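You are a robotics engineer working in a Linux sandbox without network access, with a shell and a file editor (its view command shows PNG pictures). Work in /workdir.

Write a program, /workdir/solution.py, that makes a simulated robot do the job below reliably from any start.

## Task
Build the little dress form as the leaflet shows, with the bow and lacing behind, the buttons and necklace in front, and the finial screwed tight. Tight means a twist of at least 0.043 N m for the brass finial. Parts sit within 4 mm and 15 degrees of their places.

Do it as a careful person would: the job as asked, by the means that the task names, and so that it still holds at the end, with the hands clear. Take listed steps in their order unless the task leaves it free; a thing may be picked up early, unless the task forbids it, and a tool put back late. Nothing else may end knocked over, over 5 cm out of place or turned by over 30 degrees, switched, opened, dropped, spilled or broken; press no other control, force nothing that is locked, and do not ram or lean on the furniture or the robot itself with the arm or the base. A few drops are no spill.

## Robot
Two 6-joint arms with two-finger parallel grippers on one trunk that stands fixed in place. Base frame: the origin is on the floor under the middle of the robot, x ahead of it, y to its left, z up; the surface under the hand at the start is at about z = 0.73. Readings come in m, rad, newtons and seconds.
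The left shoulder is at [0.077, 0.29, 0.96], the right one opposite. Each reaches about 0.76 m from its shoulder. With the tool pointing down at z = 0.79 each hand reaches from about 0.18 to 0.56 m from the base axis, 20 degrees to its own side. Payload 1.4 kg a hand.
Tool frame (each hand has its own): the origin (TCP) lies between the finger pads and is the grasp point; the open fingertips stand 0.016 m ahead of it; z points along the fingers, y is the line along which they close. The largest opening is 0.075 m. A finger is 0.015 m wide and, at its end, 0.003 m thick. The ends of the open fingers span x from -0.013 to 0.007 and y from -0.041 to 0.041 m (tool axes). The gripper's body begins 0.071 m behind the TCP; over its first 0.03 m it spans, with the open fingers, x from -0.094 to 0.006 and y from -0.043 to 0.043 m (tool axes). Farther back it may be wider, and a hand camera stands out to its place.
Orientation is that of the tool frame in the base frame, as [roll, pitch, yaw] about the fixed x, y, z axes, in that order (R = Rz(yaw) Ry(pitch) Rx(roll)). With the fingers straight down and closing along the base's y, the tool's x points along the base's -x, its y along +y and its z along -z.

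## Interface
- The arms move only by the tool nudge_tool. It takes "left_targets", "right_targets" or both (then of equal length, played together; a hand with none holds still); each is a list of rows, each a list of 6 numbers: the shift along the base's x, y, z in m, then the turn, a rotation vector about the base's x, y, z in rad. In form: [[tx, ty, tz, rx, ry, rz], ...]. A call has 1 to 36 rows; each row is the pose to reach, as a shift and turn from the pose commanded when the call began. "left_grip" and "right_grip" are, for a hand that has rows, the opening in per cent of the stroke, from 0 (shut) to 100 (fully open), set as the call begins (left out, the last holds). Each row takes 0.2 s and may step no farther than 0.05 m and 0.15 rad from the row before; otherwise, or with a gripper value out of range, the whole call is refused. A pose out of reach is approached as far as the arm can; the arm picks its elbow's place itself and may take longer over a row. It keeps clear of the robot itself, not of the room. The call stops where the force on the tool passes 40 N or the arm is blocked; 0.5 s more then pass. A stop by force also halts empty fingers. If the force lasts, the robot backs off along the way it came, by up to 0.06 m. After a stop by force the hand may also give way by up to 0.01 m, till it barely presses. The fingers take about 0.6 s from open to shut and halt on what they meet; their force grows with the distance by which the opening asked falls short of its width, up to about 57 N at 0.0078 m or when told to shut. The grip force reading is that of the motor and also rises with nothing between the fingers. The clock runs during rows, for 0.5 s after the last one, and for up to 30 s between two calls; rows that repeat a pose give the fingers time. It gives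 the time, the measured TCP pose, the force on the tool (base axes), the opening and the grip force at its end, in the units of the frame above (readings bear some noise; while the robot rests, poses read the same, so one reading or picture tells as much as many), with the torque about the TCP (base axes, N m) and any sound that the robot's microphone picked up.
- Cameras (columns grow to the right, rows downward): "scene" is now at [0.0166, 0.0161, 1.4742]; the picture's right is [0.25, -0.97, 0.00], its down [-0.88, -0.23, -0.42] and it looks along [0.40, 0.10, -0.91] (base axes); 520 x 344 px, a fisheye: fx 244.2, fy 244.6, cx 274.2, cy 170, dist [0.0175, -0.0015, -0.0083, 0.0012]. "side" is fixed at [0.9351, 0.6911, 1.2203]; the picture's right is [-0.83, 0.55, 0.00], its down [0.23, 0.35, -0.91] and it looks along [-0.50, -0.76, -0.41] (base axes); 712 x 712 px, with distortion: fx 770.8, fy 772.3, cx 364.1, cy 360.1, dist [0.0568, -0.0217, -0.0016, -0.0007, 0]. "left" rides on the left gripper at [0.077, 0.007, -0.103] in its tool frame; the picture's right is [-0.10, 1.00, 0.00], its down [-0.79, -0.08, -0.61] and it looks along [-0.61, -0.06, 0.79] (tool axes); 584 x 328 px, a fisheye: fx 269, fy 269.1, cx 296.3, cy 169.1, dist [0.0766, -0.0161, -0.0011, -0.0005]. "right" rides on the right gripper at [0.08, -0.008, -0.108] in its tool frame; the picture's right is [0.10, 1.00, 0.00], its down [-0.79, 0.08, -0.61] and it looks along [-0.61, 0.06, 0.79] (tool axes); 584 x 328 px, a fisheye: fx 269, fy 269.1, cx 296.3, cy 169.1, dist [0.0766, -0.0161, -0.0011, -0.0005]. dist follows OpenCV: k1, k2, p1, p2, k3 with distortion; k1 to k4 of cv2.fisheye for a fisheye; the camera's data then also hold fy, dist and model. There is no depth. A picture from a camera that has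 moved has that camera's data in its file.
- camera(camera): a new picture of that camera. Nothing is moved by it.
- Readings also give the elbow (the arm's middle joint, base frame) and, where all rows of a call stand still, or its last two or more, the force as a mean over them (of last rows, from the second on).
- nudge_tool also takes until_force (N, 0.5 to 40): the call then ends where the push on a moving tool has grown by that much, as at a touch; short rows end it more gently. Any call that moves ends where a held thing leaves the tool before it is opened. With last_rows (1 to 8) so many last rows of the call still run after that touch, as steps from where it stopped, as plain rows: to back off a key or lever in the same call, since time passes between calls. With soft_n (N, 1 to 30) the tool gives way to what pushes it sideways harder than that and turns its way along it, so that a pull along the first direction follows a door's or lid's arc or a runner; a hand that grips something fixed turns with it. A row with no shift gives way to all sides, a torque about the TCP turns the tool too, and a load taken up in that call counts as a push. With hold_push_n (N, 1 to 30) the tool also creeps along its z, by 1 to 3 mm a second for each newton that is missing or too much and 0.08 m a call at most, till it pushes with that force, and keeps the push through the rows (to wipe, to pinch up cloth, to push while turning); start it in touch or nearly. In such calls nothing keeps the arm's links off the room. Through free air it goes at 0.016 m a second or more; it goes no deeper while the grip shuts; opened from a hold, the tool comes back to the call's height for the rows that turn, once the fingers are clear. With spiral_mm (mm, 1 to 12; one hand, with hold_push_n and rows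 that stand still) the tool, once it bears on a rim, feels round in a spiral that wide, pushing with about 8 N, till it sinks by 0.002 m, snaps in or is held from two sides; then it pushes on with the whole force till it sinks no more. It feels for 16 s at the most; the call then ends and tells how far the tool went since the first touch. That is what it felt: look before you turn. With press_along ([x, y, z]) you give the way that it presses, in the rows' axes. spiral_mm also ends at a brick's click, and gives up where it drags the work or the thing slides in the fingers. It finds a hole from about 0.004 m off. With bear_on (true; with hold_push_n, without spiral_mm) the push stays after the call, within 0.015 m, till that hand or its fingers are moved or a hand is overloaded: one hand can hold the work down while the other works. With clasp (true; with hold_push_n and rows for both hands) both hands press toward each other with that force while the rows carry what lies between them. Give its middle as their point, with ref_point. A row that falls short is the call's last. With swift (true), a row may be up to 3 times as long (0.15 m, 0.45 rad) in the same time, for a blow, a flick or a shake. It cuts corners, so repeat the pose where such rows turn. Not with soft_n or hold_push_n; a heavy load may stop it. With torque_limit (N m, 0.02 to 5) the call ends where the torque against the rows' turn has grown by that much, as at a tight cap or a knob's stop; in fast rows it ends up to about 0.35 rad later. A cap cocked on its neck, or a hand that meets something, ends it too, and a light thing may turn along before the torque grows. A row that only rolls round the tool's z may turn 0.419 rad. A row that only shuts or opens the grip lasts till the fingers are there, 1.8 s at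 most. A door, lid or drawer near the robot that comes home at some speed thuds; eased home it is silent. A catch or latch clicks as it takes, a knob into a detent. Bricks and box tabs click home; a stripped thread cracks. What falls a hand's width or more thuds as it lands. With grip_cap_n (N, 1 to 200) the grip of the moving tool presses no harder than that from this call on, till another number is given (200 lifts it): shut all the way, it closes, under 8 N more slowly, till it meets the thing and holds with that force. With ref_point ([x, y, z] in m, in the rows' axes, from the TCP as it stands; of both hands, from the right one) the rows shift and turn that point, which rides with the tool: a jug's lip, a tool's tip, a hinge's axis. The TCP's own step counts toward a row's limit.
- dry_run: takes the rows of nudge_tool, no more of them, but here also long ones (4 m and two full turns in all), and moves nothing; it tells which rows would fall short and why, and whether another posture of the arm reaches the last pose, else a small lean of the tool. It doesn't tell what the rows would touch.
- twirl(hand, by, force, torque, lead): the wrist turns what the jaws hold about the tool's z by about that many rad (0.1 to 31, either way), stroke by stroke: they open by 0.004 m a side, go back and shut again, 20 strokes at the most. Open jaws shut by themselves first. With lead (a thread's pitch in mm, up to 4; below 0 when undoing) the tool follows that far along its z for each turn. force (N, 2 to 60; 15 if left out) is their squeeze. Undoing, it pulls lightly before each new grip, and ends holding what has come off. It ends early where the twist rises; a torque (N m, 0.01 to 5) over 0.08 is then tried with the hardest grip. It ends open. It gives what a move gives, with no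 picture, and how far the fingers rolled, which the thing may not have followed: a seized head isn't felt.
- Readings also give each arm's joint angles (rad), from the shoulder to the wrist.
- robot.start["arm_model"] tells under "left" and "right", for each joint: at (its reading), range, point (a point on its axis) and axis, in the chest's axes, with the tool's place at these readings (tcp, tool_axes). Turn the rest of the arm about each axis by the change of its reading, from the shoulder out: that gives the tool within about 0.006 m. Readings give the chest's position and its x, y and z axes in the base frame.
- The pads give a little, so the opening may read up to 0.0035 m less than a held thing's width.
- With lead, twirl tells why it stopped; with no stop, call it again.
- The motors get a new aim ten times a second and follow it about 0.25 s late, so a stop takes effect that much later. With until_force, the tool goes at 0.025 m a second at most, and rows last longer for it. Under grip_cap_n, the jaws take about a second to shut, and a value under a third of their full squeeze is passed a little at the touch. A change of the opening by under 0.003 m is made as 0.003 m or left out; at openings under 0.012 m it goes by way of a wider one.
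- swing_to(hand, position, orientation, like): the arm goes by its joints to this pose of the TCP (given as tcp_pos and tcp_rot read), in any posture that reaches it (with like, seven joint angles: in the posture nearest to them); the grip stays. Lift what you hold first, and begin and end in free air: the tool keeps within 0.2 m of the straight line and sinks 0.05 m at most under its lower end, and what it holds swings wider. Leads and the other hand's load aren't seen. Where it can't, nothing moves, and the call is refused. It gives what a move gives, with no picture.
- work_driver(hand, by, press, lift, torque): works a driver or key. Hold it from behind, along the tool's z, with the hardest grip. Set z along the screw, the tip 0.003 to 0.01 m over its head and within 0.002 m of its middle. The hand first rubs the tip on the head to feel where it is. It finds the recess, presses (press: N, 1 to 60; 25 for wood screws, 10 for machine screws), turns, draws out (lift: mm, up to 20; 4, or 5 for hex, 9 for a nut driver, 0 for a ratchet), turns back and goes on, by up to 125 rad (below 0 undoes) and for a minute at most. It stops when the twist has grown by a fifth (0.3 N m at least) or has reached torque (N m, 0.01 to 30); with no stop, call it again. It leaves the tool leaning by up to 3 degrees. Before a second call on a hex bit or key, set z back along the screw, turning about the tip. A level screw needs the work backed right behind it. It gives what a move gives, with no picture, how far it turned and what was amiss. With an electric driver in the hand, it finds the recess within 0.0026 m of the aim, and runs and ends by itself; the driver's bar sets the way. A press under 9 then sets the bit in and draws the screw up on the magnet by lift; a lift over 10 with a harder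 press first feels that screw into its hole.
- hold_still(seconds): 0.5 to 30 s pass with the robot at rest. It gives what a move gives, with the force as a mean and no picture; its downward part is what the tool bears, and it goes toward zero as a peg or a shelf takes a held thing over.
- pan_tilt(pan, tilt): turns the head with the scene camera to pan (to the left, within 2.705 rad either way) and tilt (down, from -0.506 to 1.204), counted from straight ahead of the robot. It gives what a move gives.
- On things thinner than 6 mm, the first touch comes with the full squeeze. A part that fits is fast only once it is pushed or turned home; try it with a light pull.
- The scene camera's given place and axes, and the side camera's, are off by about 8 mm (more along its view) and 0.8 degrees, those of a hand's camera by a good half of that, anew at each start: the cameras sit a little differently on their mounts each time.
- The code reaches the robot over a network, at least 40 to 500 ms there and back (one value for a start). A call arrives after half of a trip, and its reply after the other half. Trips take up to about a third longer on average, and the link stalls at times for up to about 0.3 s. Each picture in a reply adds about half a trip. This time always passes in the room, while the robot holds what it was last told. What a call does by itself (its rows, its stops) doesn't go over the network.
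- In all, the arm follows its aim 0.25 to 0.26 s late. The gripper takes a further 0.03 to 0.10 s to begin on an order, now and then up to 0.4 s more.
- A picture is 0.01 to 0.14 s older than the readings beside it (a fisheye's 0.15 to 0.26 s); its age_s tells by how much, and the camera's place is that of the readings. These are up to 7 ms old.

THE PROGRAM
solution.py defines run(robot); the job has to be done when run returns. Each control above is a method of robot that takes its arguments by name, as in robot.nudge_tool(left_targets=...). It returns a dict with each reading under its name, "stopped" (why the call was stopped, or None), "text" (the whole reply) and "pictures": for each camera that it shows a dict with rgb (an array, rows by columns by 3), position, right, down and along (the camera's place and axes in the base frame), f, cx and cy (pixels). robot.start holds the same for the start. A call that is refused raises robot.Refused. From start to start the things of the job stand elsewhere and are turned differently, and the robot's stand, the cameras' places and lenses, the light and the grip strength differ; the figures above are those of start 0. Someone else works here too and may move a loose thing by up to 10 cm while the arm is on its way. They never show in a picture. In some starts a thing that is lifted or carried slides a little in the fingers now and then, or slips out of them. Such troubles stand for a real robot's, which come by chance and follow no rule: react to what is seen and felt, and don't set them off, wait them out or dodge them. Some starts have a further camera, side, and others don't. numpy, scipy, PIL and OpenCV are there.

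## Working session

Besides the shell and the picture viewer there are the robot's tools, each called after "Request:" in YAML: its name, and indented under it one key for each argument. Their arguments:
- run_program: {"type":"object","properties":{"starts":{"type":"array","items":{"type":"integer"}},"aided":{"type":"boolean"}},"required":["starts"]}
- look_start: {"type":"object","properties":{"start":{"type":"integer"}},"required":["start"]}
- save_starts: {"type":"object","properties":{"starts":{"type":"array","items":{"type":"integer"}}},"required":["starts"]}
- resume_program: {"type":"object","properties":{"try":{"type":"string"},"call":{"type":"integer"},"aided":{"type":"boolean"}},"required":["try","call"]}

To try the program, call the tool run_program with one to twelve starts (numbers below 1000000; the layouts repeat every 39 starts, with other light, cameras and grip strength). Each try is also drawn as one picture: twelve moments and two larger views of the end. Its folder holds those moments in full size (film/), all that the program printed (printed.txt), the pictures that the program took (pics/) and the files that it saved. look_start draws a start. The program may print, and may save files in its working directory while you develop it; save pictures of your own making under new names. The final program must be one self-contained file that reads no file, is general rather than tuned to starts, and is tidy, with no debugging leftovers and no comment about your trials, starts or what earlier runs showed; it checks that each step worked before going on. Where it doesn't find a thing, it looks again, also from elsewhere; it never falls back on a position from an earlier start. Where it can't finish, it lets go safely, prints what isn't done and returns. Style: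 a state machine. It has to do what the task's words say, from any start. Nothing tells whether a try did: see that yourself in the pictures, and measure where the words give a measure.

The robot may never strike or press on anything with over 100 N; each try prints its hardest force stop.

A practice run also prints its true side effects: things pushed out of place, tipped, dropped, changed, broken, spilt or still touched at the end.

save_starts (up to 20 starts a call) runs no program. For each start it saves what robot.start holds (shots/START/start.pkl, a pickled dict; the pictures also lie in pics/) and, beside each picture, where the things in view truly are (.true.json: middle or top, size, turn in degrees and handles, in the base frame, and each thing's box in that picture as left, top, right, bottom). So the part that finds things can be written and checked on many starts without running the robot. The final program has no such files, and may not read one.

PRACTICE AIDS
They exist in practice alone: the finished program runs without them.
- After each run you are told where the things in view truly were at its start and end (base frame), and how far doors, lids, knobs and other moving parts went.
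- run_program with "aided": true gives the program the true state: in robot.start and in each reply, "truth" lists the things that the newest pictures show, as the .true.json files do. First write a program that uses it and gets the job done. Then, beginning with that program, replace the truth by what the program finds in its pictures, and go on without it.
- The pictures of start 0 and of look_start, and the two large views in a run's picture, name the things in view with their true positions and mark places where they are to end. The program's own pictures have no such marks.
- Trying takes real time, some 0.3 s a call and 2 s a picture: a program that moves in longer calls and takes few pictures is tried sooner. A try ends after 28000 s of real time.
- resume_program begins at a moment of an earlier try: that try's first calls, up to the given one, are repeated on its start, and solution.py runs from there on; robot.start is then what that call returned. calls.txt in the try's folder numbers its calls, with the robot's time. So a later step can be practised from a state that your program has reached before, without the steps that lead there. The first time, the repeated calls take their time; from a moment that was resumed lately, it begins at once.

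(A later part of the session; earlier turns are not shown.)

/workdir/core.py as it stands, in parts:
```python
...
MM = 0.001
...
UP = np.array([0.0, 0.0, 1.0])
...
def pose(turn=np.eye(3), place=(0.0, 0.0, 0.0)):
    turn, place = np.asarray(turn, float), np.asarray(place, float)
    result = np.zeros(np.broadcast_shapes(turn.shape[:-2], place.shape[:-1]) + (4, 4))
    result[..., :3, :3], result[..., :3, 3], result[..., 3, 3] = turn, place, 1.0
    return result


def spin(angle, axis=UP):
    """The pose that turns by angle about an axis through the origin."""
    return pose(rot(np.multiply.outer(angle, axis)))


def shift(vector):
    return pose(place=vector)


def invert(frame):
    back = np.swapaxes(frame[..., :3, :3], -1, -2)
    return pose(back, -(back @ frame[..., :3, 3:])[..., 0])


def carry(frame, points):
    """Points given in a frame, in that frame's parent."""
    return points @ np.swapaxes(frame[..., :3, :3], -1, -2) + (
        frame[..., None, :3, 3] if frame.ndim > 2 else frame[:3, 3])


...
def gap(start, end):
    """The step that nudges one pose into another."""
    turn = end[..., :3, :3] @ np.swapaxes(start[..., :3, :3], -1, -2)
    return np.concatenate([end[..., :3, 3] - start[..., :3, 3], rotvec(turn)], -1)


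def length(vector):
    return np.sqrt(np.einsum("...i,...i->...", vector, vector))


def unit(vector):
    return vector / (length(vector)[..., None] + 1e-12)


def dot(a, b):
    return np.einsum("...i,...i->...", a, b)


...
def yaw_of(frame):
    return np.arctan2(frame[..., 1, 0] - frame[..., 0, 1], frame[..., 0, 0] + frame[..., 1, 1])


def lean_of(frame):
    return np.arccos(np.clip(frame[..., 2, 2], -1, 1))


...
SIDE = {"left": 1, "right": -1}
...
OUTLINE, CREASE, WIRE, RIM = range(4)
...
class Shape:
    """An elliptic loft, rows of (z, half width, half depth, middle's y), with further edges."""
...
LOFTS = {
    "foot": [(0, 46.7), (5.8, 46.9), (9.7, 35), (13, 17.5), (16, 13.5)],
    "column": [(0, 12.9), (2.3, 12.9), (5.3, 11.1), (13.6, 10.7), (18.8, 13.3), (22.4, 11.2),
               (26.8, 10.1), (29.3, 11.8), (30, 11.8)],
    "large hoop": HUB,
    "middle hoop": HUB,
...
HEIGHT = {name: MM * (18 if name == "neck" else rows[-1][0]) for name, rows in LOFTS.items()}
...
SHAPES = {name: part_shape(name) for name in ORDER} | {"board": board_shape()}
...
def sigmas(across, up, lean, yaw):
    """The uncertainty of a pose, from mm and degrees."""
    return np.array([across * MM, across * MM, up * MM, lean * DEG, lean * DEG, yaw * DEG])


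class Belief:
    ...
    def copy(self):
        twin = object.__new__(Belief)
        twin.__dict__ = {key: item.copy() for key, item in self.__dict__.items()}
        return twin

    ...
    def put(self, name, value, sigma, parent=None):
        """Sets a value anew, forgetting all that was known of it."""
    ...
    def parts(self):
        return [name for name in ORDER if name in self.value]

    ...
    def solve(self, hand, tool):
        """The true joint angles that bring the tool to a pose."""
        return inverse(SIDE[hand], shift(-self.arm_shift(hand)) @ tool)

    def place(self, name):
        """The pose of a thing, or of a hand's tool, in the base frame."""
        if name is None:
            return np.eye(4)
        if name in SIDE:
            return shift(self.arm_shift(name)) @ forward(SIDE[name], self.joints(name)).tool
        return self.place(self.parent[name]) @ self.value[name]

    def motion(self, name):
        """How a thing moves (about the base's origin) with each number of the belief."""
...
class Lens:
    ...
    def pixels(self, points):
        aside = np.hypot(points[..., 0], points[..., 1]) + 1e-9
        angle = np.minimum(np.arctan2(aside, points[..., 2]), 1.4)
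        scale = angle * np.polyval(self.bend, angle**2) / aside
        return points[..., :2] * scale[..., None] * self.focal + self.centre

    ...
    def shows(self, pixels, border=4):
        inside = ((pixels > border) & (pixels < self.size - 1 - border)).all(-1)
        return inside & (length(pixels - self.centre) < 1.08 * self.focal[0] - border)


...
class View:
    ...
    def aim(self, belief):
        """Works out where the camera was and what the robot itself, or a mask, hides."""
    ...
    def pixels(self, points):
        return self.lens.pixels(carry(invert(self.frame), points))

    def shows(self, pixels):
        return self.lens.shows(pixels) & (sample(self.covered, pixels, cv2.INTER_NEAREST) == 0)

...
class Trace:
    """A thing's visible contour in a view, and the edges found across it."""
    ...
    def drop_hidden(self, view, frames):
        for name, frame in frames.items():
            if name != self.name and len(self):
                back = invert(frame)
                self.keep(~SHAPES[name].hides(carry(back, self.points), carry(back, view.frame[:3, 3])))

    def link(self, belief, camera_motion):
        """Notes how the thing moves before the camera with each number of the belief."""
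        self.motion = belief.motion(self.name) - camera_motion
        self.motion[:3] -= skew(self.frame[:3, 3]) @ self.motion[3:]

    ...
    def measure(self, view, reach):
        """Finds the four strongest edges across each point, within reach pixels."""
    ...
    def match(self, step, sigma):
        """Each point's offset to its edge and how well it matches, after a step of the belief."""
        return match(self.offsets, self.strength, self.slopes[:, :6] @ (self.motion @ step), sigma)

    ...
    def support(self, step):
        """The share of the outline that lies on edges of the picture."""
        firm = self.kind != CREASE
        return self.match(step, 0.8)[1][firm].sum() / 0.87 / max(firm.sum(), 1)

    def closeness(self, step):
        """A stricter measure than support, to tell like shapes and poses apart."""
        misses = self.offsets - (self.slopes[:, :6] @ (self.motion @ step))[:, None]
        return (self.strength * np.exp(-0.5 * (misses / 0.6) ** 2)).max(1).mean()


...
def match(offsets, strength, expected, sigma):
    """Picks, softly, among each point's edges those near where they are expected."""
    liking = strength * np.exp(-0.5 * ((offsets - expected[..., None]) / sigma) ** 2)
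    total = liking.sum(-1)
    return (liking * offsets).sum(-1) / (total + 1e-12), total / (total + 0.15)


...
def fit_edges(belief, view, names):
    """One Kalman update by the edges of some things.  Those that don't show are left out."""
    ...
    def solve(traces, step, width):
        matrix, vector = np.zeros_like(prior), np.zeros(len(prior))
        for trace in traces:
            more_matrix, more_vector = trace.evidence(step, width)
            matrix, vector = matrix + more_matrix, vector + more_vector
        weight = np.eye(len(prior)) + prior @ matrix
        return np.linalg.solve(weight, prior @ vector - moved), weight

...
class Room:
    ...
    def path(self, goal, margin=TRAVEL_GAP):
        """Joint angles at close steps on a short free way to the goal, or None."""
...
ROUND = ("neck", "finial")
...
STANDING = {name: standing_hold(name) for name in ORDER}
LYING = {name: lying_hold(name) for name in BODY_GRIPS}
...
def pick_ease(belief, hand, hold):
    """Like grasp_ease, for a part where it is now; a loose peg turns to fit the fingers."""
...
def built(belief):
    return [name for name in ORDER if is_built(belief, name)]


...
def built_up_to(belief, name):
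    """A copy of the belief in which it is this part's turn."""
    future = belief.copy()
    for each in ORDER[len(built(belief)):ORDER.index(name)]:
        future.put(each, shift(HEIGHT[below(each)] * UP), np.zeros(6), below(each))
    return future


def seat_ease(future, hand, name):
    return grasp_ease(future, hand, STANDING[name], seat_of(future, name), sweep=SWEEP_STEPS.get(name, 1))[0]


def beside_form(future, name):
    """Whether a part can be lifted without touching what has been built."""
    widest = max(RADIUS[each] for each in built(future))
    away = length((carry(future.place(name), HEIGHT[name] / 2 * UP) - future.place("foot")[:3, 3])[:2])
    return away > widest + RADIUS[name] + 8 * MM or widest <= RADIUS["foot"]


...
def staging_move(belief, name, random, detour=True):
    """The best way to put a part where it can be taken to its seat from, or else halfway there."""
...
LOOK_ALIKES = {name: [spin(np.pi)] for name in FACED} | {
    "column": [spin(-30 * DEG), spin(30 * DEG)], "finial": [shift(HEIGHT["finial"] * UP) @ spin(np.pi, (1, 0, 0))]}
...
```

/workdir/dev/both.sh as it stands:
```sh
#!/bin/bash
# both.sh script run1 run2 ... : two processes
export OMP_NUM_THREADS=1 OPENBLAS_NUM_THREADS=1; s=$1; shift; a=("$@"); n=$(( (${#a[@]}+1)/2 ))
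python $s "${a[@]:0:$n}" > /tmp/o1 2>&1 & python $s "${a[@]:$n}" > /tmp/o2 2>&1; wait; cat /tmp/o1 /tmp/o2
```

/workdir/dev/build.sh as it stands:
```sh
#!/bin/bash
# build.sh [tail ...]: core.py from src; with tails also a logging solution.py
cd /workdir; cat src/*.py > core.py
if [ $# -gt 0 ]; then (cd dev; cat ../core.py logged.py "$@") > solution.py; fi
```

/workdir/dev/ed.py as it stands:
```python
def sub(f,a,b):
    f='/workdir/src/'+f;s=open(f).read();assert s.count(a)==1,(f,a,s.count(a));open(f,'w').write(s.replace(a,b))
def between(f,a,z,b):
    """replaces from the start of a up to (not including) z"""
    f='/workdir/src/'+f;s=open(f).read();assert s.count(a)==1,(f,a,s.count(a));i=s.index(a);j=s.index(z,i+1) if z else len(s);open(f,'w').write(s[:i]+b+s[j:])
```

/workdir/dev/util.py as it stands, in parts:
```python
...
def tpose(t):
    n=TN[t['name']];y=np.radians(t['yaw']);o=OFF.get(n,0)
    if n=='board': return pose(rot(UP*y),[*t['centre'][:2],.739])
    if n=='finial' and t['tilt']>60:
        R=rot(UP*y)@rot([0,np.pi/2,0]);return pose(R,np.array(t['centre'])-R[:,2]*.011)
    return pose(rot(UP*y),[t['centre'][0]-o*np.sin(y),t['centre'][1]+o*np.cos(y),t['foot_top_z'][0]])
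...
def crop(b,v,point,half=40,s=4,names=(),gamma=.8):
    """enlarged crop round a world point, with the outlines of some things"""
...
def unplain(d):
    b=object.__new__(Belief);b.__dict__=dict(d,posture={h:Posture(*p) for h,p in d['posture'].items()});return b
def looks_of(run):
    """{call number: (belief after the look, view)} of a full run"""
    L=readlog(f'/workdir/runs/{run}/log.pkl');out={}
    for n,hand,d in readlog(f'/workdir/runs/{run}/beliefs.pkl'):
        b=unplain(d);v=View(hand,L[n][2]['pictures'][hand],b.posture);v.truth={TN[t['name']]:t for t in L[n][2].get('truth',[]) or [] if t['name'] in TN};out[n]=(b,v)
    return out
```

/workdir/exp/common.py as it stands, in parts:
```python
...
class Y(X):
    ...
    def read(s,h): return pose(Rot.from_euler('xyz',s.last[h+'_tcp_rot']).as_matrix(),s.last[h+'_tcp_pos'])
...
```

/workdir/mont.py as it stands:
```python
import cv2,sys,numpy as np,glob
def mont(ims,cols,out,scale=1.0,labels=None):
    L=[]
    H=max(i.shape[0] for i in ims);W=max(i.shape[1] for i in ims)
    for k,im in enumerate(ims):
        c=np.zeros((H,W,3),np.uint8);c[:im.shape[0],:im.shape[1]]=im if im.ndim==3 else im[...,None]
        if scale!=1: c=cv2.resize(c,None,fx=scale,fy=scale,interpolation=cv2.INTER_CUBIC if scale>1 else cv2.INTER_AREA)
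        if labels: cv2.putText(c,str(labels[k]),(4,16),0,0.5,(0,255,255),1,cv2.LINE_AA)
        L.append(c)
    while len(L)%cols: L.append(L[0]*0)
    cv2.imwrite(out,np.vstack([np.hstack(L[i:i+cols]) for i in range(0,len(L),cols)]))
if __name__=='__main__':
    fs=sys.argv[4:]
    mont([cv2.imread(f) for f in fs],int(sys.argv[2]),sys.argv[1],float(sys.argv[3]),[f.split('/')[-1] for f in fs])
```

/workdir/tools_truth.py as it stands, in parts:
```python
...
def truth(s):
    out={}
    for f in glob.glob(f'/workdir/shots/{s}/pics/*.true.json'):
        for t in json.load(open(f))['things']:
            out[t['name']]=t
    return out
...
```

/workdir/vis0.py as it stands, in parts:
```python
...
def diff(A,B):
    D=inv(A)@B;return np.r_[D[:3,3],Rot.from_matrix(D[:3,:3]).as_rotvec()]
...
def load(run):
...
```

```bash
cd /workdir; cat src/30_shapes.py; sed -n 60,118p src/20_kinematics.py
```

```text
# ---------------------------------------------------------------------------------------
# The shapes of the parts, as far as pictures show their edges.  Sizes are given in mm.
# A part's origin is the middle of its underside; its z points up and its y to the back.
# ---------------------------------------------------------------------------------------

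OUTLINE, CREASE, WIRE, RIM = range(4)
Contour = namedtuple("Contour", "points normals spacing kind")


def spread_along(start, end, step):
    count = max(1, int(round(length(end - start) / step)))
    return start + (np.arange(count)[:, None] + 0.5) / count * (end - start), (end - start) / count


class Shape:
    """An elliptic loft, rows of (z, half width, half depth, middle's y), with further edges."""

    def __init__(self, rows=None):
        self.edges = np.zeros((0, 13))
        self.rows = self.skin = None
        if rows is not None:
            self._loft(MM * np.array([r if len(r) == 4 else (r[0], r[1], r[1], 0) for r in rows]))

    def _add(self, points, step, one, other, kind=OUTLINE):
        """Edge samples, each with its length along the edge and the normals on either side."""
        columns = np.broadcast_arrays(points, step, one, other)
        block = np.concatenate(columns, -1).reshape(-1, 12)
        self.edges = np.vstack([self.edges, np.c_[block, np.full(len(block), kind)]])

    def _loft(self, rows):
        self.rows, self.body_height = rows, rows[-1, 0]
        count = 4 * int(6 + rows[:, 1].max() / (2.5 * MM))
        angle = np.arange(count)[:, None] * 2 * np.pi / count
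        circle, onward = np.c_[np.cos(angle), np.sin(angle)], np.c_[-np.sin(angle), np.cos(angle)]
        rings = [np.c_[circle * (a, b) + (0, y), np.full(count, z)] for z, a, b, y in rows]
        steps = [np.c_[onward * (a, b), np.zeros(count)] * 2 * np.pi / count for _, a, b, _ in rows]
        bands = [unit(np.cross(steps[i] + steps[i + 1], rings[i + 1] - rings[i]))
                 for i in range(len(rows) - 1)]
        for ring, step, below, above in zip(rings, steps, [-UP] + bands, bands + [UP]):
            self._add(ring, step, below, above)
        skin = []
        for low, high, normal in zip(rings, rings[1:], bands):
            pieces = max(1, int(round(length(high - low).mean() / (1.5 * MM))))
            skin += [np.c_[low + (k + 0.5) / pieces * (high - low), (high - low) / pieces, normal]
                     for k in range(pieces)]
        self.skin = np.array(skin)

    def with_line(self, corners, outward, facing, kind=OUTLINE, step=2.0):
        """The edge of a thin sheet that faces one way and ends toward outward."""
        corners, facing = MM * np.array(corners, float), np.array(facing, float)
        for start, end in zip(corners, corners[1:]):
            side = 1e-3 * np.array(outward, float)
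            self._add(*spread_along(start, end, step * MM), side + facing, side - facing, kind)
        return self

    def with_peg(self, base, half, rise, chamfer):
        """A square peg with a chamfered top."""
        base, half, rise, chamfer = MM * np.array([base, half, rise, chamfer])
        self.rows = np.vstack([self.rows, [(z, half, half, 0) for z in (base + 1e-5, base + rise)]])
        for out in np.array([(1, 0, 0), (0, 1, 0), (-1, 0, 0), (0, -1, 0)], float):
            along, bevel = np.cross(UP, out), unit(out + UP)
            corner, shoulder = half * (out + along), (base + rise - chamfer) * UP
            self._add(*spread_along(corner + base * UP, corner + shoulder, 1.5 * MM), out, along)
            for size, level, one, other in ((half, shoulder, out, bevel),
                                            (half - chamfer, (base + rise) * UP, bevel, UP)):
                ends = size * (out - along) + level, size * (out + along) + level
                self._add(*spread_along(*ends, 1.5 * MM), one, other)
        return self

    def with_cage(self, low, high, tape):
        """Two wire rings (radius, z), four spokes, and eight tapes (two radii, two z, width)."""
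        angle = np.arange(128)[:, None] * np.pi / 64
        out = np.c_[np.cos(angle), np.sin(angle), 0 * angle]
        along = np.cross(UP, out)
        clear = abs(wrap(angle[:, 0], np.pi / 4)) > 0.07
        for radius, z in MM * np.array([low, high]):
            self._add((radius * out + z * UP)[clear], (along * radius * np.pi / 64)[clear],
                      UP, -UP, WIRE)
        for i in range(0, 128, 16):
            if i % 32 == 0:
                ends = np.outer([14, high[0] - 4], out[i]) + low[1] * UP
                self.with_line(ends, along[i], UP, WIRE, 3.0)
            ends = np.outer(tape[:2], out[i]) + np.outer(tape[2:4], UP)
            half = tape[4] / 2 * along[i]
            self.with_line(ends + half, along[i], out[i], step=3.5)
            self.with_line(ends - half, -along[i], out[i], step=3.5)
            self.with_line([ends[1] - half, ends[1] + half], UP, out[i], step=5.0)
        return self

    def contour(self, eye):
        """The edges that face an eye: points, normals across the view, lengths and kinds."""
        points, step, one, other = (self.edges[:, i:i + 3] for i in (0, 3, 6, 9))
        kind, view = self.edges[:, 12].astype(int), unit(eye - points)
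        first, second = dot(one, view), dot(other, view)
        crease = (np.minimum(first, second) > 0.15) & (dot(one, other) < 0.6)
        shown = (first * second < 0) | crease
        normals = unit(np.cross(step, view))
        normals *= np.sign(dot(normals, one + other) + 1e-12)[:, None]
        found = [a[shown] for a in (points, normals, step, np.where(crease, CREASE, kind))]
        if self.skin is not None:
            facing = dot(self.skin[..., 6:], eye - self.skin[..., :3])
            i, j = np.nonzero(facing * np.roll(facing, -1, 1) < 0)
            k = (j + 1) % facing.shape[1]
            share = (facing[i, j] / (facing[i, j] - facing[i, k]))[:, None]
            limb = self.skin[i, j] * (1 - share) + self.skin[i, k] * share
            more = limb[:, :3], unit(limb[:, 6:]), limb[:, 3:6], np.full(len(i), OUTLINE)
            found = [np.concatenate(pair) for pair in zip(found, more)]
        across = length(np.cross(found[2], unit(eye - found[0])))
        return Contour(found[0], found[1], across, found[3])

    def holds(self, points, inset=0.0):
        """Which points lie inside the loft."""
        z = points[..., 2]
        a, b, y = (np.interp(z, self.rows[:, 0], self.rows[:, i]) for i in (1, 2, 3))
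        a, b = np.maximum(a - inset, 1e-6), np.maximum(b - inset, 1e-6)
        inside = (points[..., 0] / a) ** 2 + ((points[..., 1] - y) / b) ** 2 < 1
        return inside & (z > self.rows[0, 0] + inset) & (z < self.rows[-1, 0] - inset)

    def hides(self, points, eye):
        """Which points the loft hides from an eye."""
        middle = self.rows[-1, 0] / 2 * UP
        size = np.hypot(self.rows[:, 1].max(), middle[2])
        view = unit(eye - points)
        nearest = dot(middle - points, view)
        near = (length(points + nearest[:, None] * view - middle) < size) & (nearest > -size)
        start = np.maximum(nearest[near] - size, 1.5 * MM)[:, None]
        along = start + (nearest[near, None] + size - start) * np.linspace(0, 1, 16)
        near[near] = self.holds(points[near, None] + along[..., None] * view[near, None],
                                0.3 * MM).any(1)
        return near


    pitch = np.arctan2(dot(link, out), link[..., 2]) % (2 * np.pi)
    hinge = np.cross(across, link)
    roll = np.arctan2(dot(x, np.cross(z, hinge)), dot(x, hinge))
    return np.stack([-side * np.arctan2(out[..., 1], out[..., 0]), q2, q3, pitch - q2 - q3,
                     np.pi / 2 + side * np.arcsin(np.clip(sideways, -1, 1)), -side * roll], -1)


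def joint_room(q):
    """How far the nearest joint is from the end of its range; below zero out of reach."""
    return np.nan_to_num(np.minimum(q - JOINT_LOW, JOINT_HIGH - q).min(-1), nan=-1.0)


def gravity_torques(chain):
    pivots, ahead = chain.pivots, chain.tool[..., None, :3, 2]
    centres = np.concatenate([(pivots[..., :4, :] + pivots[..., 1:5, :]) / 2,
                              pivots[..., 4:, :] + [[0.02], [0.08]] * ahead], -2)
    moments = np.flip(np.cumsum(np.flip(centres * LINK_WEIGHTS[:, None], -2), -2), -2)
    borne = np.cumsum(LINK_WEIGHTS[::-1])[::-1]
    return dot(chain.axes, np.cross(moments - pivots * borne[:, None], -UP))


def camera_mount(side):
    along, right = np.array([-0.6095, -0.0595 * side, 0.7905]), np.array([-0.0975 * side, 0.9953, 0])
    turn = rot(rotvec(np.stack([right, np.cross(along, right), along], -1)))
    return pose(turn, [0.0798, 0.0078 * side, -0.108])


# Balls (x, y, z, radius in mm, tool frame) that fill a shut finger and the rest of the hand.
FINGER_BALLS = MM * np.array([
    (4.5, 1.5, 14.5, 1.5), (-3, 1.5, 14.5, 1.5), (4, 2.2, 6, 2.5), (-10, 2.2, 6, 2.5),
    (3, 3, -4, 4), (-8, 3, -4, 4), (-18, 3, -4, 4), (1, 4.5, -16, 6), (-13, 4.5, -16, 6),
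    (-27, 4.5, -16, 6), (-2, 8, -30, 10), (-21, 8, -30, 10), (-39, 8, -30, 10),
    (-5, 12, -45, 14), (-30, 12, -45, 14), (-55, 12, -45, 14),
    (-7, 13, -63, 16), (-32, 13, -63, 16), (-57, 13, -63, 16), (-80, 13, -63, 16)])
HAND_BALLS = MM * np.array(
    [(x, y, -84, 21) for x in (-8, -44, -80) for y in (-33, 0, 33)]
    + [(-44, 0, -112, 35), (-44, 0, -142, 36), (-44, 0, -172, 42), (-82, 0, -106, 21),
       (5, 0, -118, 11), (26, 0, -116, 11), (47, 0, -114, 11), (66, 0, -112, 14),
       (84, 0, -112, 25)])


def hand_balls(width):
    finger = FINGER_BALLS + [0, width / 2, 0, 0]
    return np.vstack([finger, finger * [1, -1, 1, 1], HAND_BALLS])


def arm_balls(side, q, riders):
    """Centres and radii of balls round the arm's links and of those that ride on its tool."""
    chain = forward(side, q)
    _, shoulder, elbow, knuckle, wrist, _ = np.moveaxis(chain.pivots, -2, 0)
    hinge = side * chain.axes[..., 4, :]
    crook = elbow + 0.06 * np.cross(unit(knuckle - elbow), chain.axes[..., 2, :])
    links = [wrist + 0.052 * hinge, knuckle + 0.03 * hinge, knuckle, elbow]
    links += [crook + share * (knuckle - crook) for share in (0.1, 0.35, 0.6, 0.8)]
    links += [shoulder + share * (elbow - shoulder) for share in (0.5, 0.75)]
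    radii = np.r_[riders[:, 3], 0.042, 0.04, 0.045, 0.055, [0.046] * 6]
    return np.concatenate([carry(chain.tool, riders[:, :3]), np.stack(links, -2)], -2), radii
```

```bash
cd /workdir/dev; cat > mk_small.py <<'EOF'
from util import *
# close views of neck and finial with their true places, in the belief's frame
out=[]
for run in sorted(os.path.basename(p) for q in sys.argv[1:] for p in glob.glob(f'/workdir/runs/{q}_*')):
    Ls=looks_of(run);Tf={};last={}
    for k in sorted(Ls):
        b,v=Ls[k];Tf|=v.truth
        if 'foot' not in b.value or 'foot' not in Tf: continue
        offs=[b.place(n)[:3,3]-tpose(Tf[n])[:3,3] for n in built(b) if n not in ROUND and n in Tf]
        off=np.mean(offs,0)
        for n in ROUND:
            if n not in v.truth or n not in b.value: continue
            t=v.truth[n];F=b.place(n).copy();h=.013 if n=='neck' else .011
            if b.parent[n] in SIDE and lean_of(F)>.1: continue
            if t['tilt']<2: F=pose(spin(yaw_of(F))[:3,:3],F[:3,3])
            elif abs(lean_of(F)*57.3-t['tilt'])>6: continue
            c=np.array(t['centre'])+off;F[:3,3]=c-h*F[:3,2]
            if length(F[:3,3]-b.place(n)[:3,3])>.008: continue
            v.aim(b);d=length(c-v.frame[:3,3])
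            if d>.2 or not v.shows(v.pixels(c[None]))[0]: continue
            key=(n,v.hand)
            if key in last and length(last[key]-carry(invert(v.frame),c))<.004: continue
            last[key]=carry(invert(v.frame),c)
            bb=b.copy();bb.value[n]=invert(b.place(b.parent[n]))@F
            v.image=v.image.astype(np.uint8);v.covered=None
            out.append((run,k,n,bb,v,d,t['tilt']))
pickle.dump(out,open('/tmp/small.pkl','wb'))
for n in ROUND: print(n,sum(o[2]==n for o in out))
EOF
python mk_small.py 028; cat > /tmp/v2.py <<'EOF'
from util import *
D=pickle.load(open('/tmp/small.pkl','rb'));ims=[];lab=[]
for n,cnt in (('neck',5),('finial',10)):
    S=sorted([o for o in D if o[2]==n and o[3].parent[n]=='board'],key=lambda o:o[5]);S=S[:3*cnt:3]
    for run,k,n,b,v,d,t in S:
        v.image=v.image.astype(np.float32);b=b.copy();tr=b.copy()
        for _ in range(3):
            v.aim(b);t=Trace(v,b,n);t.link(b,b.motion(v.camera));t.measure(v,5);o,w=match(t.offsets,t.strength,np.zeros(len(t)),2)
            A=t.slopes[:,:3]@v.frame[:3,:2];x=np.linalg.lstsq(A*w[:,None],o*w,rcond=None)[0]
            b.value[n]=invert(b.place(b.parent[n]))@shift(v.frame[:3,:2]@x)@b.place(n)
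        ims.append(crop(b,v,carry(b.place(n),.012*UP),34,5,[n],gamma=1));lab.append(f'{run[9:]}:{k} {d*1000:.0f}')
mont(ims,5,'/tmp/v.png',labels=lab)
EOF
cp /tmp/v2.py v_small.py; python v_small.py
```

```text
neck 74
finial 71
```

View /tmp/v.png

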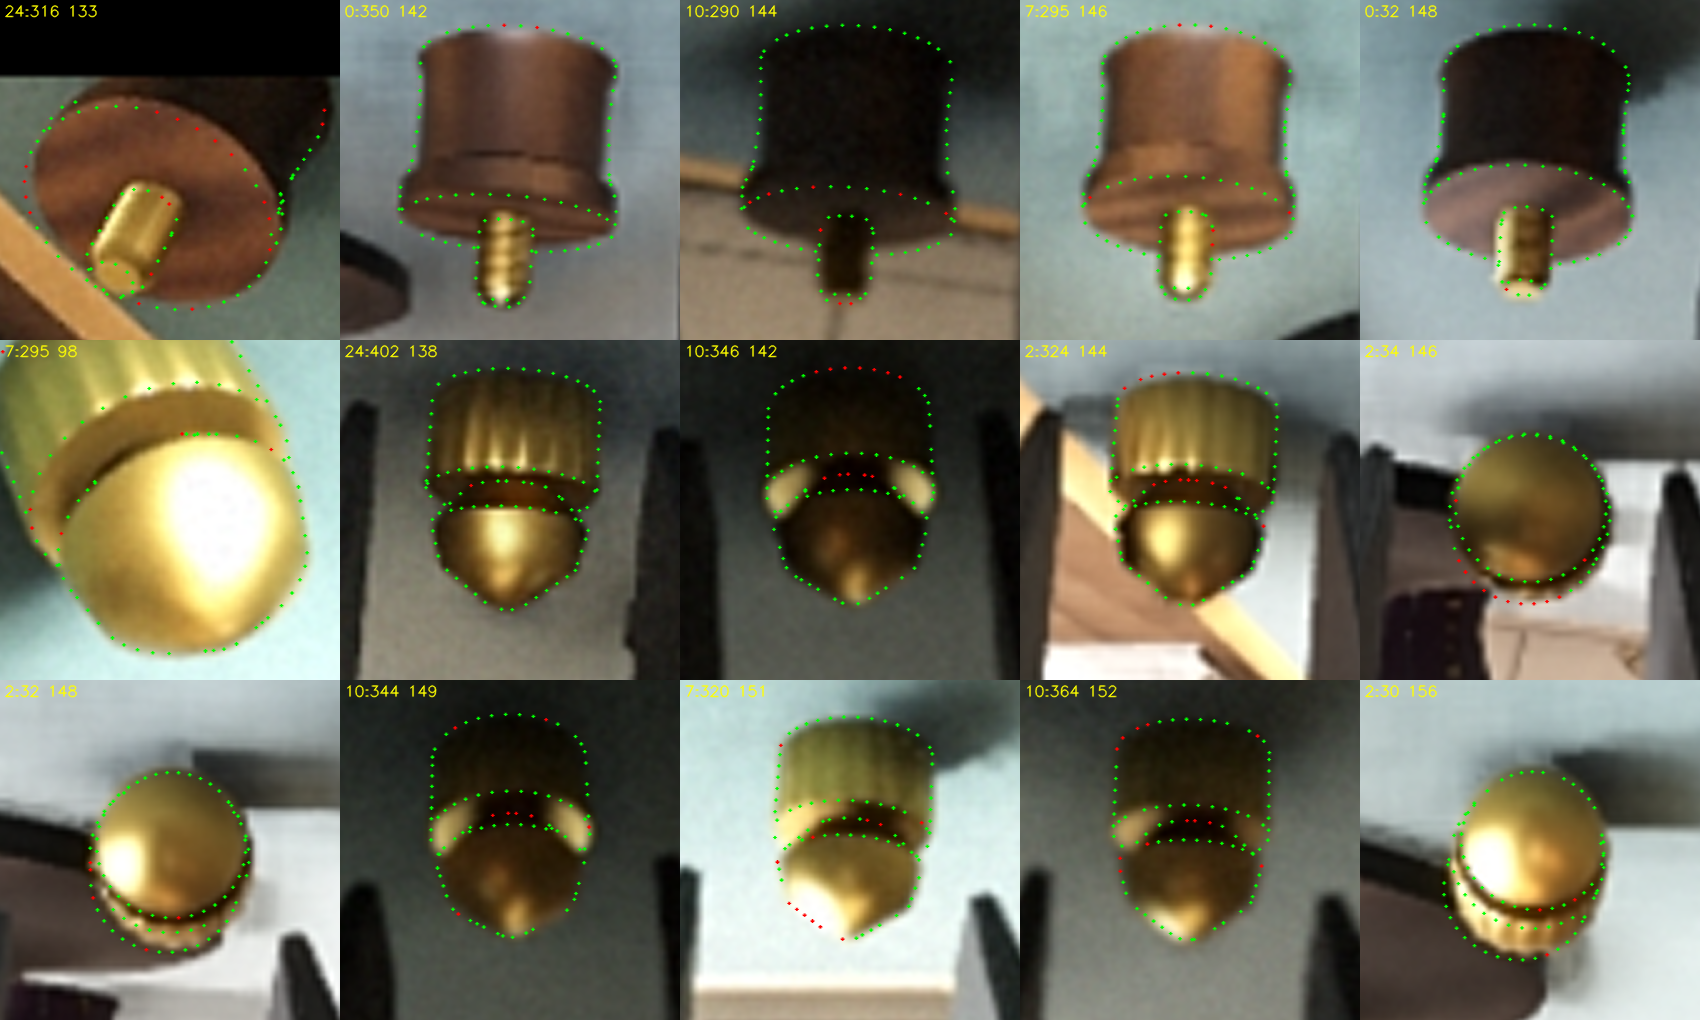

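```bash
cd /workdir/dev; cat > fit_small.py <<'EOF'
from util import *
np.set_printoptions(precision=1)
D=pickle.load(open('/tmp/small.pkl','rb'))
def run(n,rows,its=7):
    rows=np.array(rows,float);r0=rows.copy();S=[o for o in D if o[2]==n];K=len(rows)
    for o in S: o[4].image=o[4].image.astype(np.float32)
    Bs=[o[3].copy() for o in S]
    for it in range(its):
        SHAPES[n]=Shape([tuple(r) for r in rows]);H=np.zeros((2*K,2*K));g=np.zeros(2*K);cl=[];dep=[]
        for o,b in zip(S,Bs):
            v=o[4];v.aim(b);t=Trace(v,b,n);t.drop_hidden(v,{m:b.place(m) for m in b.parts()})
            if len(t)<25: continue
            t.link(b,b.motion(v.camera));t.measure(v,6 if it<2 else 3);sg=[3,1.5][it] if it<2 else .9
            off,w=match(t.offsets,t.strength,np.zeros(len(t)),sg);w=w*np.where(t.kind==CREASE,.4,1)
            ray=unit(t.frame[:3,3]-v.frame[:3,3]);side=np.linalg.svd(ray[None])[2][1:].T
            A=t.slopes[:,:3]@side*MM
            loc=carry(invert(t.frame),t.points)/MM;p=np.c_[loc[:,2],length(loc[:,:2])];seg=np.diff(rows,axis=0)
            f=(dot(p[:,None]-rows[:-1],seg)/dot(seg,seg)).clip(0,1);i=length(p[:,None]-rows[:-1]-f[...,None]*seg).argmin(1);f=f[np.arange(len(i)),i]
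            nl=t.slopes[:,:3]@t.frame[:3,:3]*MM;nz=nl[:,2];nr=dot(nl[:,:2],unit(loc[:,:2]));J=np.zeros((len(t),K,2));a=np.arange(len(t))
            J[a,i]=np.c_[nz,nr]*(1-f)[:,None];J[a,i+1]+=np.c_[nz,nr]*f[:,None];J=J.reshape(len(t),-1)
            P=np.linalg.solve(A.T@(A*w[:,None])+np.eye(2)*.1,A.T*w);x=P@off
            b.value[n]=invert(b.place(b.parent[n]))@shift(side@x*MM)@b.place(n)
            if t.support(np.zeros(len(b.cov)))<.6 and it>1: continue
            Jr=J-A@P@J;res=off-A@x;H+=Jr.T@(Jr*w[:,None]);g+=Jr.T@(w*res);cl.append(t.closeness(np.zeros(len(b.cov))))
            A3=t.slopes[:,:3]*MM;dep.append(np.linalg.solve(A3.T@(A3*w[:,None])+np.eye(3)*.01,A3.T@(w*off))@ray)
        print(it,len(cl),f'closeness {np.mean(cl):.3f} depth bias {np.median(dep):.1f} sd {np.std(dep):.1f}')
        if it>=2:
            lam=np.full((K,2),30.);lam[0,0]=1e5;lam=lam.ravel()
            rows=rows+np.linalg.solve(H+np.diag(lam),g-lam*(rows-r0).ravel()*.3).reshape(K,2)
            for k in range(1,K): rows[k,0]=max(rows[k,0],rows[k-1,0]+.1)
    print(n,[tuple(float(x) for x in r) for r in rows.round(1)])
if sys.argv[1]=='neck':
    run('neck',LOFTS['neck'],9)
    run('neck',[(0,10.3),(6.3,10.1),(12.8,10.3),(15.2,11.3),(17,11.2),(18,10.6),(18.1,2.8),(24.7,2.8),(26,1.9)],9)
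else:
    run('finial',LOFTS['finial'],9)
    run('finial',[(0,8.5),(10.1,8.5),(10.3,4.9),(12,6.8),(14.2,7.8),(17.3,6.9),(20,4),(22,1)],9)
EOF
bash both.sh fit_small.py neck finial
```

```text
0 73 closeness 0.353 depth bias 3.3 sd 2.7
1 73 closeness 0.465 depth bias 2.2 sd 1.8
2 72 closeness 0.548 depth bias 1.9 sd 1.3
3 73 closeness 0.652 depth bias 0.9 sd 1.2
4 73 closeness 0.698 depth bias 0.3 sd 1.2
5 74 closeness 0.721 depth bias 0.2 sd 1.2
6 74 closeness 0.730 depth bias 0.2 sd 1.3
7 74 closeness 0.729 depth bias 0.2 sd 1.2
8 74 closeness 0.729 depth bias 0.1 sd 1.3
neck [(0.0, 10.6), (6.1, 9.8), (12.0, 10.2), (14.4, 11.4), (17.1, 11.4), (17.5, 2.8), (24.6, 2.9), (26.0, 1.9)]
0 74 closeness 0.360 depth bias 2.0 sd 2.5
1 74 closeness 0.470 depth bias 0.4 sd 2.0
2 73 closeness 0.553 depth bias -0.1 sd 1.6
3 72 closeness 0.677 depth bias 0.5 sd 1.3
4 72 closeness 0.731 depth bias 0.2 sd 1.2
5 73 closeness 0.706 depth bias -0.0 sd 1.3
6 73 closeness 0.717 depth bias 0.1 sd 1.2
7 74 closeness 0.722 depth bias 0.1 sd 1.3
8 74 closeness 0.716 depth bias 0.1 sd 1.3
neck [(0.0, 10.6), (6.2, 9.8), (12.0, 10.3), (14.4, 11.4), (17.1, 11.4), (17.3, 10.6), (17.5, 2.8), (24.6, 2.9), (25.9, 1.9)]
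0 71 closeness 0.332 depth bias 5.5 sd 3.0
1 71 closeness 0.456 depth bias 4.3 sd 2.4
2 69 closeness 0.512 depth bias 4.0 sd 2.1
3 70 closeness 0.582 depth bias 1.0 sd 1.7
4 70 closeness 0.614 depth bias 0.4 sd 1.6
5 70 closeness 0.622 depth bias 0.2 sd 1.5
6 70 closeness 0.631 depth bias 0.2 sd 1.5
7 70 closeness 0.635 depth bias 0.1 sd 1.5
8 70 closeness 0.637 depth bias 0.1 sd 1.5
finial [(0.0, 8.5), (9.7, 8.5), (9.8, 4.6), (13.6, 7.8), (17.3, 6.6), (21.4, 1.7)]
0 71 closeness 0.334 depth bias 3.1 sd 2.8
1 71 closeness 0.492 depth bias 1.6 sd 2.0
2 70 closeness 0.578 depth bias 1.3 sd 1.8
3 69 closeness 0.600 depth bias 0.4 sd 1.6
4 70 closeness 0.610 depth bias 0.2 sd 1.5
5 70 closeness 0.616 depth bias 0.2 sd 1.5
6 69 closeness 0.641 depth bias 0.1 sd 1.5
7 69 closeness 0.643 depth bias 0.1 sd 1.5
8 70 closeness 0.636 depth bias 0.0 sd 1.5
finial [(0.0, 8.5), (9.7, 8.5), (9.8, 4.6), (12.2, 6.6), (13.6, 7.8), (17.1, 6.7), (19.8, 3.9), (21.6, 1.1)]
```

```bash
cd /workdir/dev; python - <<'EOF'
import sys; sys.path.insert(0,'/workdir/dev')
from ed import *
between('32_tables.py','    "neck": [','}\nCAGES','''    "neck": [(0, 10.6), (6.1, 9.8), (12, 10.2), (14.4, 11.4), (17.1, 11.4), (17.5, 2.8),
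             (24.6, 2.9), (26, 1.9)],
    "finial": [(0, 8.5), (9.8, 8.5), (9.9, 4.6), (13.7, 7.8), (17.4, 6.6), (21.6, 1.7)],
''')
EOF
bash build.sh; cat > s_recon.py <<'EOF'
from util import *
import re
np.set_printoptions(precision=1)
for run in sorted(os.path.basename(p) for q in sys.argv[1:] for p in glob.glob(f'/workdir/runs/{q}*')):
    ev=re.findall(r'\[(\d+) .*?recover the (.*?) lies otherwise',open(f'/workdir/runs/{run}/notes.txt').read())
    Ls=looks_of(run) if ev else {}
    for k,n in ev:
        b,v=Ls[int(k)];b=b.copy();v.seen=fit_edges(b,v,[n]);o=[]
        for turn in [np.eye(4)]+LOOK_ALIKES.get(n,[]):
            tr=b.copy();tr.put(n,b.value[n]@turn,sigmas(2.5,1.5,6,0 if n=='neck' else 8),'board');s=fit_edges(tr,v,[n]).get(n)
            if s: 
                c=HEIGHT[n]/2*UP;o.append(f'{s.closeness:.2f} {length(carry(tr.value[n],c)-carry(b.value[n],c))*1000:.1f}mm {length(gap(b.value[n],tr.value[n])[3:])*57.3:.0f}d lean {lean_of(tr.value[n])*57.3:.0f}')
        t=v.truth.get(n,{});s=v.seen.get(n)
        print(run[4:],k,n,f'now {s.support:.2f}/{s.closeness:.2f} lean {lean_of(b.value[n])*57.3:.0f}/{t.get("tilt")}' if s else 'unseen','|',' | '.join(o))
EOF
python s_recon.py 028
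```

```text
start0 47 bust now 0.88/0.55 lean 0/0 | 0.66 0.6mm 8d lean 8 | 0.62 0.8mm 179d lean 6
start0 51 bust now 0.91/0.62 lean 7/0 | 0.68 0.1mm 1d lean 5 | 0.62 3.6mm 178d lean 8
start10 204 hip now 0.82/0.52 lean 0/0 | 0.64 3.4mm 3d lean 2 | 0.47 1.3mm 177d lean 4
start10 284 neck now 0.90/0.73 lean 0/0 | 0.73 0.4mm 1d lean 1
start10 339 finial now 0.91/0.67 lean 0/0 | 0.73 2.2mm 1d lean 1 | 0.25 0.0mm 180d lean 180
start10 360 finial now 0.89/0.59 lean 0/0 | 0.60 0.5mm 2d lean 2 | 0.23 0.0mm 180d lean 180
start2 178 hip now 0.92/0.54 lean 0/0 | 0.65 1.1mm 1d lean 1 | 0.49 3.3mm 169d lean 8
start2 238 bust now 0.88/0.54 lean 0/0 | 0.67 1.9mm 1d lean 1 | 0.38 2.6mm 174d lean 4
start2 318 finial now 0.97/0.80 lean 0/0 | 0.79 0.7mm 1d lean 1 | 0.29 0.0mm 180d lean 180
start24 30 finial now 0.80/0.42 lean 98/90 | 0.54 2.7mm 10d lean 88 | 0.34 5.5mm 173d lean 90
start24 362 neck now 0.97/0.80 lean 0/0 | 0.87 1.1mm 1d lean 0
start24 396 finial now 0.96/0.78 lean 0/0 | 0.81 0.8mm 1d lean 1 | 0.26 0.0mm 180d lean 180
start5 59 large hoop now 0.89/0.64 lean 0/0 | 0.72 0.1mm 0d lean 0
start7 52 finial now 0.84/0.59 lean 87/90 | 0.62 0.2mm 2d lean 88 | 0.65 4.5mm 178d lean 95
start7 267 bust now 0.86/0.54 lean 0/0 | 0.64 0.8mm 1d lean 1 | 0.37 1.8mm 170d lean 7
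start7 320 finial now 0.88/0.70 lean 0/0 | 0.71 0.7mm 0d lean 0 | 0.22 0.0mm 180d lean 180
start7 323 finial now 0.93/0.81 lean 1/0 | 0.83 0.1mm 1d lean 1 | 0.20 0.0mm 180d lean 179
start7 348 finial now 0.95/0.69 lean 0/0 | 0.73 0.6mm 2d lean 2 | 0.35 6.1mm 171d lean 166
start7 352 finial now 0.93/0.64 lean 1/0 | 0.70 0.4mm 3d lean 3 | 0.33 5.3mm 173d lean 170
start7 355 finial now 0.87/0.58 lean 1/0 | 0.63 1.4mm 2d lean 3 | 0.68 4.7mm 173d lean 171
```

```bash
cd /workdir; grep -n "STATE\|found" runs/028_start7/notes.txt | grep -v "decide\|no hand" | cut -c1-150 | sed -n '1,16p;32,60p'; sed -n '21,32p' runs/028_start7/notes.txt | cut -c1-200
```

```text
1:[0 t0 c1] STATE find_board 
6:[7 t8 c2] STATE survey 
19:[28 t43 c27] found foo:0.84 col:0.69 lar:0.66 mid:0.62 sma:0.60 hip:0.45(MISSING) cor:0.71 bus:0.77 nec:0.74 fin:0.68
21:[28 t43 c29] STATE survey 
35:[50 t110 c49] found hip:0.67
37:[50 t110 c52] STATE fetch finial right ease 0.38 tilt 42 skew 0 spot [ 381.5 -384.1] lean 21
40:[52 t136 c52] STATE recover the finial lies otherwise than was thought @pick:1995 < fetch:2458 < g:2592
42:[52 t136 c53] STATE fetch finial left ease 0.22 tilt 42 skew -0 spot [503.  -39.7] lean 21
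46:[55 t147 c54] STATE recover the finial needs another grasp @pick:1998 < fetch:2458 < g:2592
48:[55 t147 c55] STATE fetch finial left ease 0.09 tilt 36 skew -15 spot [ 266.3 -241.8] lean 21
58:[64 t156 c56] STATE stage 
67:[72 t169 c57] STATE recover the finial isn't where it was expected @confirm:1918 < look_at:1923 < put_down:2047 < stage:2462 < g:2592
69:[73 t172 c57] STATE examine 
71:[73 t172 c57] STATE search 
77:[82 t190 c62] found fin:0.50
79:[82 t190 c64] STATE fetch finial right ease 0.30 tilt -32 skew -0 spot [ 412.7 -345.6] lean 21
291:[264 t446 c92] STATE fetch bust right ease 0.98 tilt 24 skew 0 seat
295:[267 t456 c93] STATE recover the bust lies otherwise than was thought @pick:1995 < fetch:2458 < g:2592
297:[267 t456 c93] STATE fetch bust right ease 0.99 tilt 25 skew 0 seat
307:[276 t465 c94] STATE fit 
323:[289 t482 c96] STATE fetch neck right ease 1.00 tilt 30 skew 30 seat
333:[298 t494 c97] STATE fit 
355:[316 t527 c100] STATE fetch finial right ease 0.96 tilt 35 skew 15 seat
360:[320 t534 c101] STATE recover the finial lies otherwise than was thought @pick:1995 < fetch:2458 < g:2592
363:[321 t536 c101] STATE fetch finial right ease 0.82 tilt 30 skew 30 seat
366:[323 t540 c101] STATE recover the finial lies otherwise than was thought @pick:1995 < fetch:2458 < g:2592
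368:[323 t540 c103] STATE fetch finial right ease 0.82 tilt 16 skew -45 spot [468.4 -15.3] lean 0
383:[337 t554 c104] STATE stage 
394:[346 t571 c105] STATE fetch finial right ease 0.96 tilt 35 skew 30 seat
397:[348 t578 c106] STATE recover the finial lies otherwise than was thought @pick:1995 < fetch:2458 < g:2592
399:[348 t578 c106] STATE fetch finial right ease 0.95 tilt 37 skew -30 seat
404:[352 t583 c107] STATE recover the finial lies otherwise than was thought @pick:1995 < fetch:2458 < g:2592
407:[353 t585 c108] STATE fetch finial right ease 0.66 tilt 8 skew -30 spot [433.2 -23.3] lean 0
410:[355 t588 c109] STATE recover the finial lies otherwise than was thought @pick:1995 < fetch:2458 < g:2592
444:[355 t588 c119] STATE finish 
[28 t43 c29] STATE survey 
[29 t73 c29] travel r off [ 0.2  0.1  0.  -0.3  0.1  0.2]
[30 t77 c29] travel l off [ 0.  -0.7  1.4 -1.1  0.3  0.4]
[32 t81 c29] travel l off [ 0.   0.1 -0.3  0.1 -0.1  0. ]
[34 t85 c29] travel l off [ 0.1 -0.1  0.1  0.2  0.2  0. ]
[36 t88 c29] travel l off [ 0.  -0.3  0.3 -0.1 -0.1 -0.1]
[38 t90 c29] travel l off [ 0.1  0.2 -0.1 -0.2  0.2  0.2]
[40 t94 c29] travel l off [-0.1  0.   0.2  0.  -0.1 -0.5]
[41 t97 c29] travel r off [-0.1 -0.2 -0.1  0.2 -0.2  0.3]
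[43 t100 c29] travel r off [ 0.1  0.1 -0.1 -0.2  0.1 -0.4]
[45 t102 c30] travel r off [-0.2 -0.   0.1  0.  -0.3 -0.2]
[47 t104 c30] travel r off [-0.   0.2 -0.3  0.3 -0.2  0.2]
```

```bash
cd /workdir/dev; cat >> util.py <<'EOF'
def snap_of(run,n=None):
    fs=sorted(glob.glob(f'/workdir/runs/{run}/snap_*.pkl'));f=fs[-1] if n is None else [x for x in fs if int(x[-8:-4])>=n][0]
    return unplain(pickle.load(open(f,'rb'))['belief'])
EOF
cat > /tmp/t3.py <<'EOF'
from util import *
for run in ('028_start5','028_start0'):
  for n in (0,100,None):
    b=snap_of(run,n);F=b.value['finial'];print(run,n,'finial',F[:3,3]*1000,'lean',lean_of(F)*57.3,'axis',F[:3,2],'from foot',length((b.place('finial')-b.place('foot'))[:2,3])*1000)
    fut=built_up_to(b,'finial');print('  beside',beside_form(fut,'finial'),[(h,pick_ease(fut,h,STANDING['finial'])[0].max().round(2),pick_ease(fut,h,LYING['finial'])[0].max().round(2),pick_ease(b,h,LYING['finial'])[0].max().round(2),seat_ease(fut,h,'finial').max().round(2)) for h in SIDE])
    m=staging_move(b,'finial',np.random.default_rng(0));print('  stage',m and m.ease)
EOF
PYTHONPATH=. python /tmp/t3.py
```

```text
Traceback (most recent call last):
  File "/tmp/t3.py", line 1, in <module>
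    from util import *
  File "/workdir/dev/util.py", line 2, in <module>
    import core
  File "/workdir/core.py", line 11, in <module>
    import cv2
ModuleNotFoundError: No module named 'cv2'
```

```bash
cd /workdir/dev; cp /tmp/t3.py z.py; python z.py
```

```text
028_start5 0 finial [ -61.37 -116.89   17.23] lean 161.01223851212174 axis [-0.25  0.2  -0.95] from foot 106.68504159745609
  beside True [('left', np.float64(0.0), np.float64(0.0), np.float64(0.0), np.float64(0.23)), ('right', np.float64(0.0), np.float64(0.0), np.float64(0.0), np.float64(0.89))]
  stage None
028_start5 100 finial [ -62.37 -117.03   17.32] lean 161.9113432919721 axis [-0.23  0.21 -0.95] from foot 107.00003059514844
  beside True [('left', np.float64(0.0), np.float64(0.0), np.float64(0.0), np.float64(0.5)), ('right', np.float64(0.0), np.float64(0.0), np.float64(0.0), np.float64(0.89))]
  stage None
028_start5 None finial [ -63.45 -117.01   17.42] lean 162.0463123283429 axis [-0.23  0.21 -0.95] from foot 106.80752717497751
  beside True [('left', np.float64(0.0), np.float64(0.0), np.float64(0.0), np.float64(0.51)), ('right', np.float64(0.0), np.float64(0.0), np.float64(0.0), np.float64(0.89))]
  stage None
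028_start0 0 finial [ -31.87 -159.44   15.99] lean 142.16465074001718 axis [ 0.17  0.59 -0.79] from foot 133.97533248909113
  beside True [('left', np.float64(0.0), np.float64(0.0), np.float64(0.0), np.float64(0.55)), ('right', np.float64(0.0), np.float64(0.0), np.float64(1.0), np.float64(0.77))]
  stage 0.6261608054678618
028_start0 100 finial [ -32.   -159.46   15.84] lean 142.31916149540015 axis [ 0.18  0.59 -0.79] from foot 133.9642931190141
  beside True [('left', np.float64(0.0), np.float64(0.0), np.float64(0.0), np.float64(0.55)), ('right', np.float64(0.0), np.float64(0.0), np.float64(1.0), np.float64(0.79))]
  stage 0.6266713449677432
028_start0 None finial [ -32.81 -159.5    15.67] lean 142.9058418846383 axis [ 0.16  0.58 -0.8 ] from foot 133.1223321259473
  beside True [('left', np.float64(0.0), np.float64(0.0), np.float64(0.0), np.float64(0.55)), ('right', np.float64(0.0), np.float64(0.0), np.float64(0.0), np.float64(0.78))]
  stage None
```

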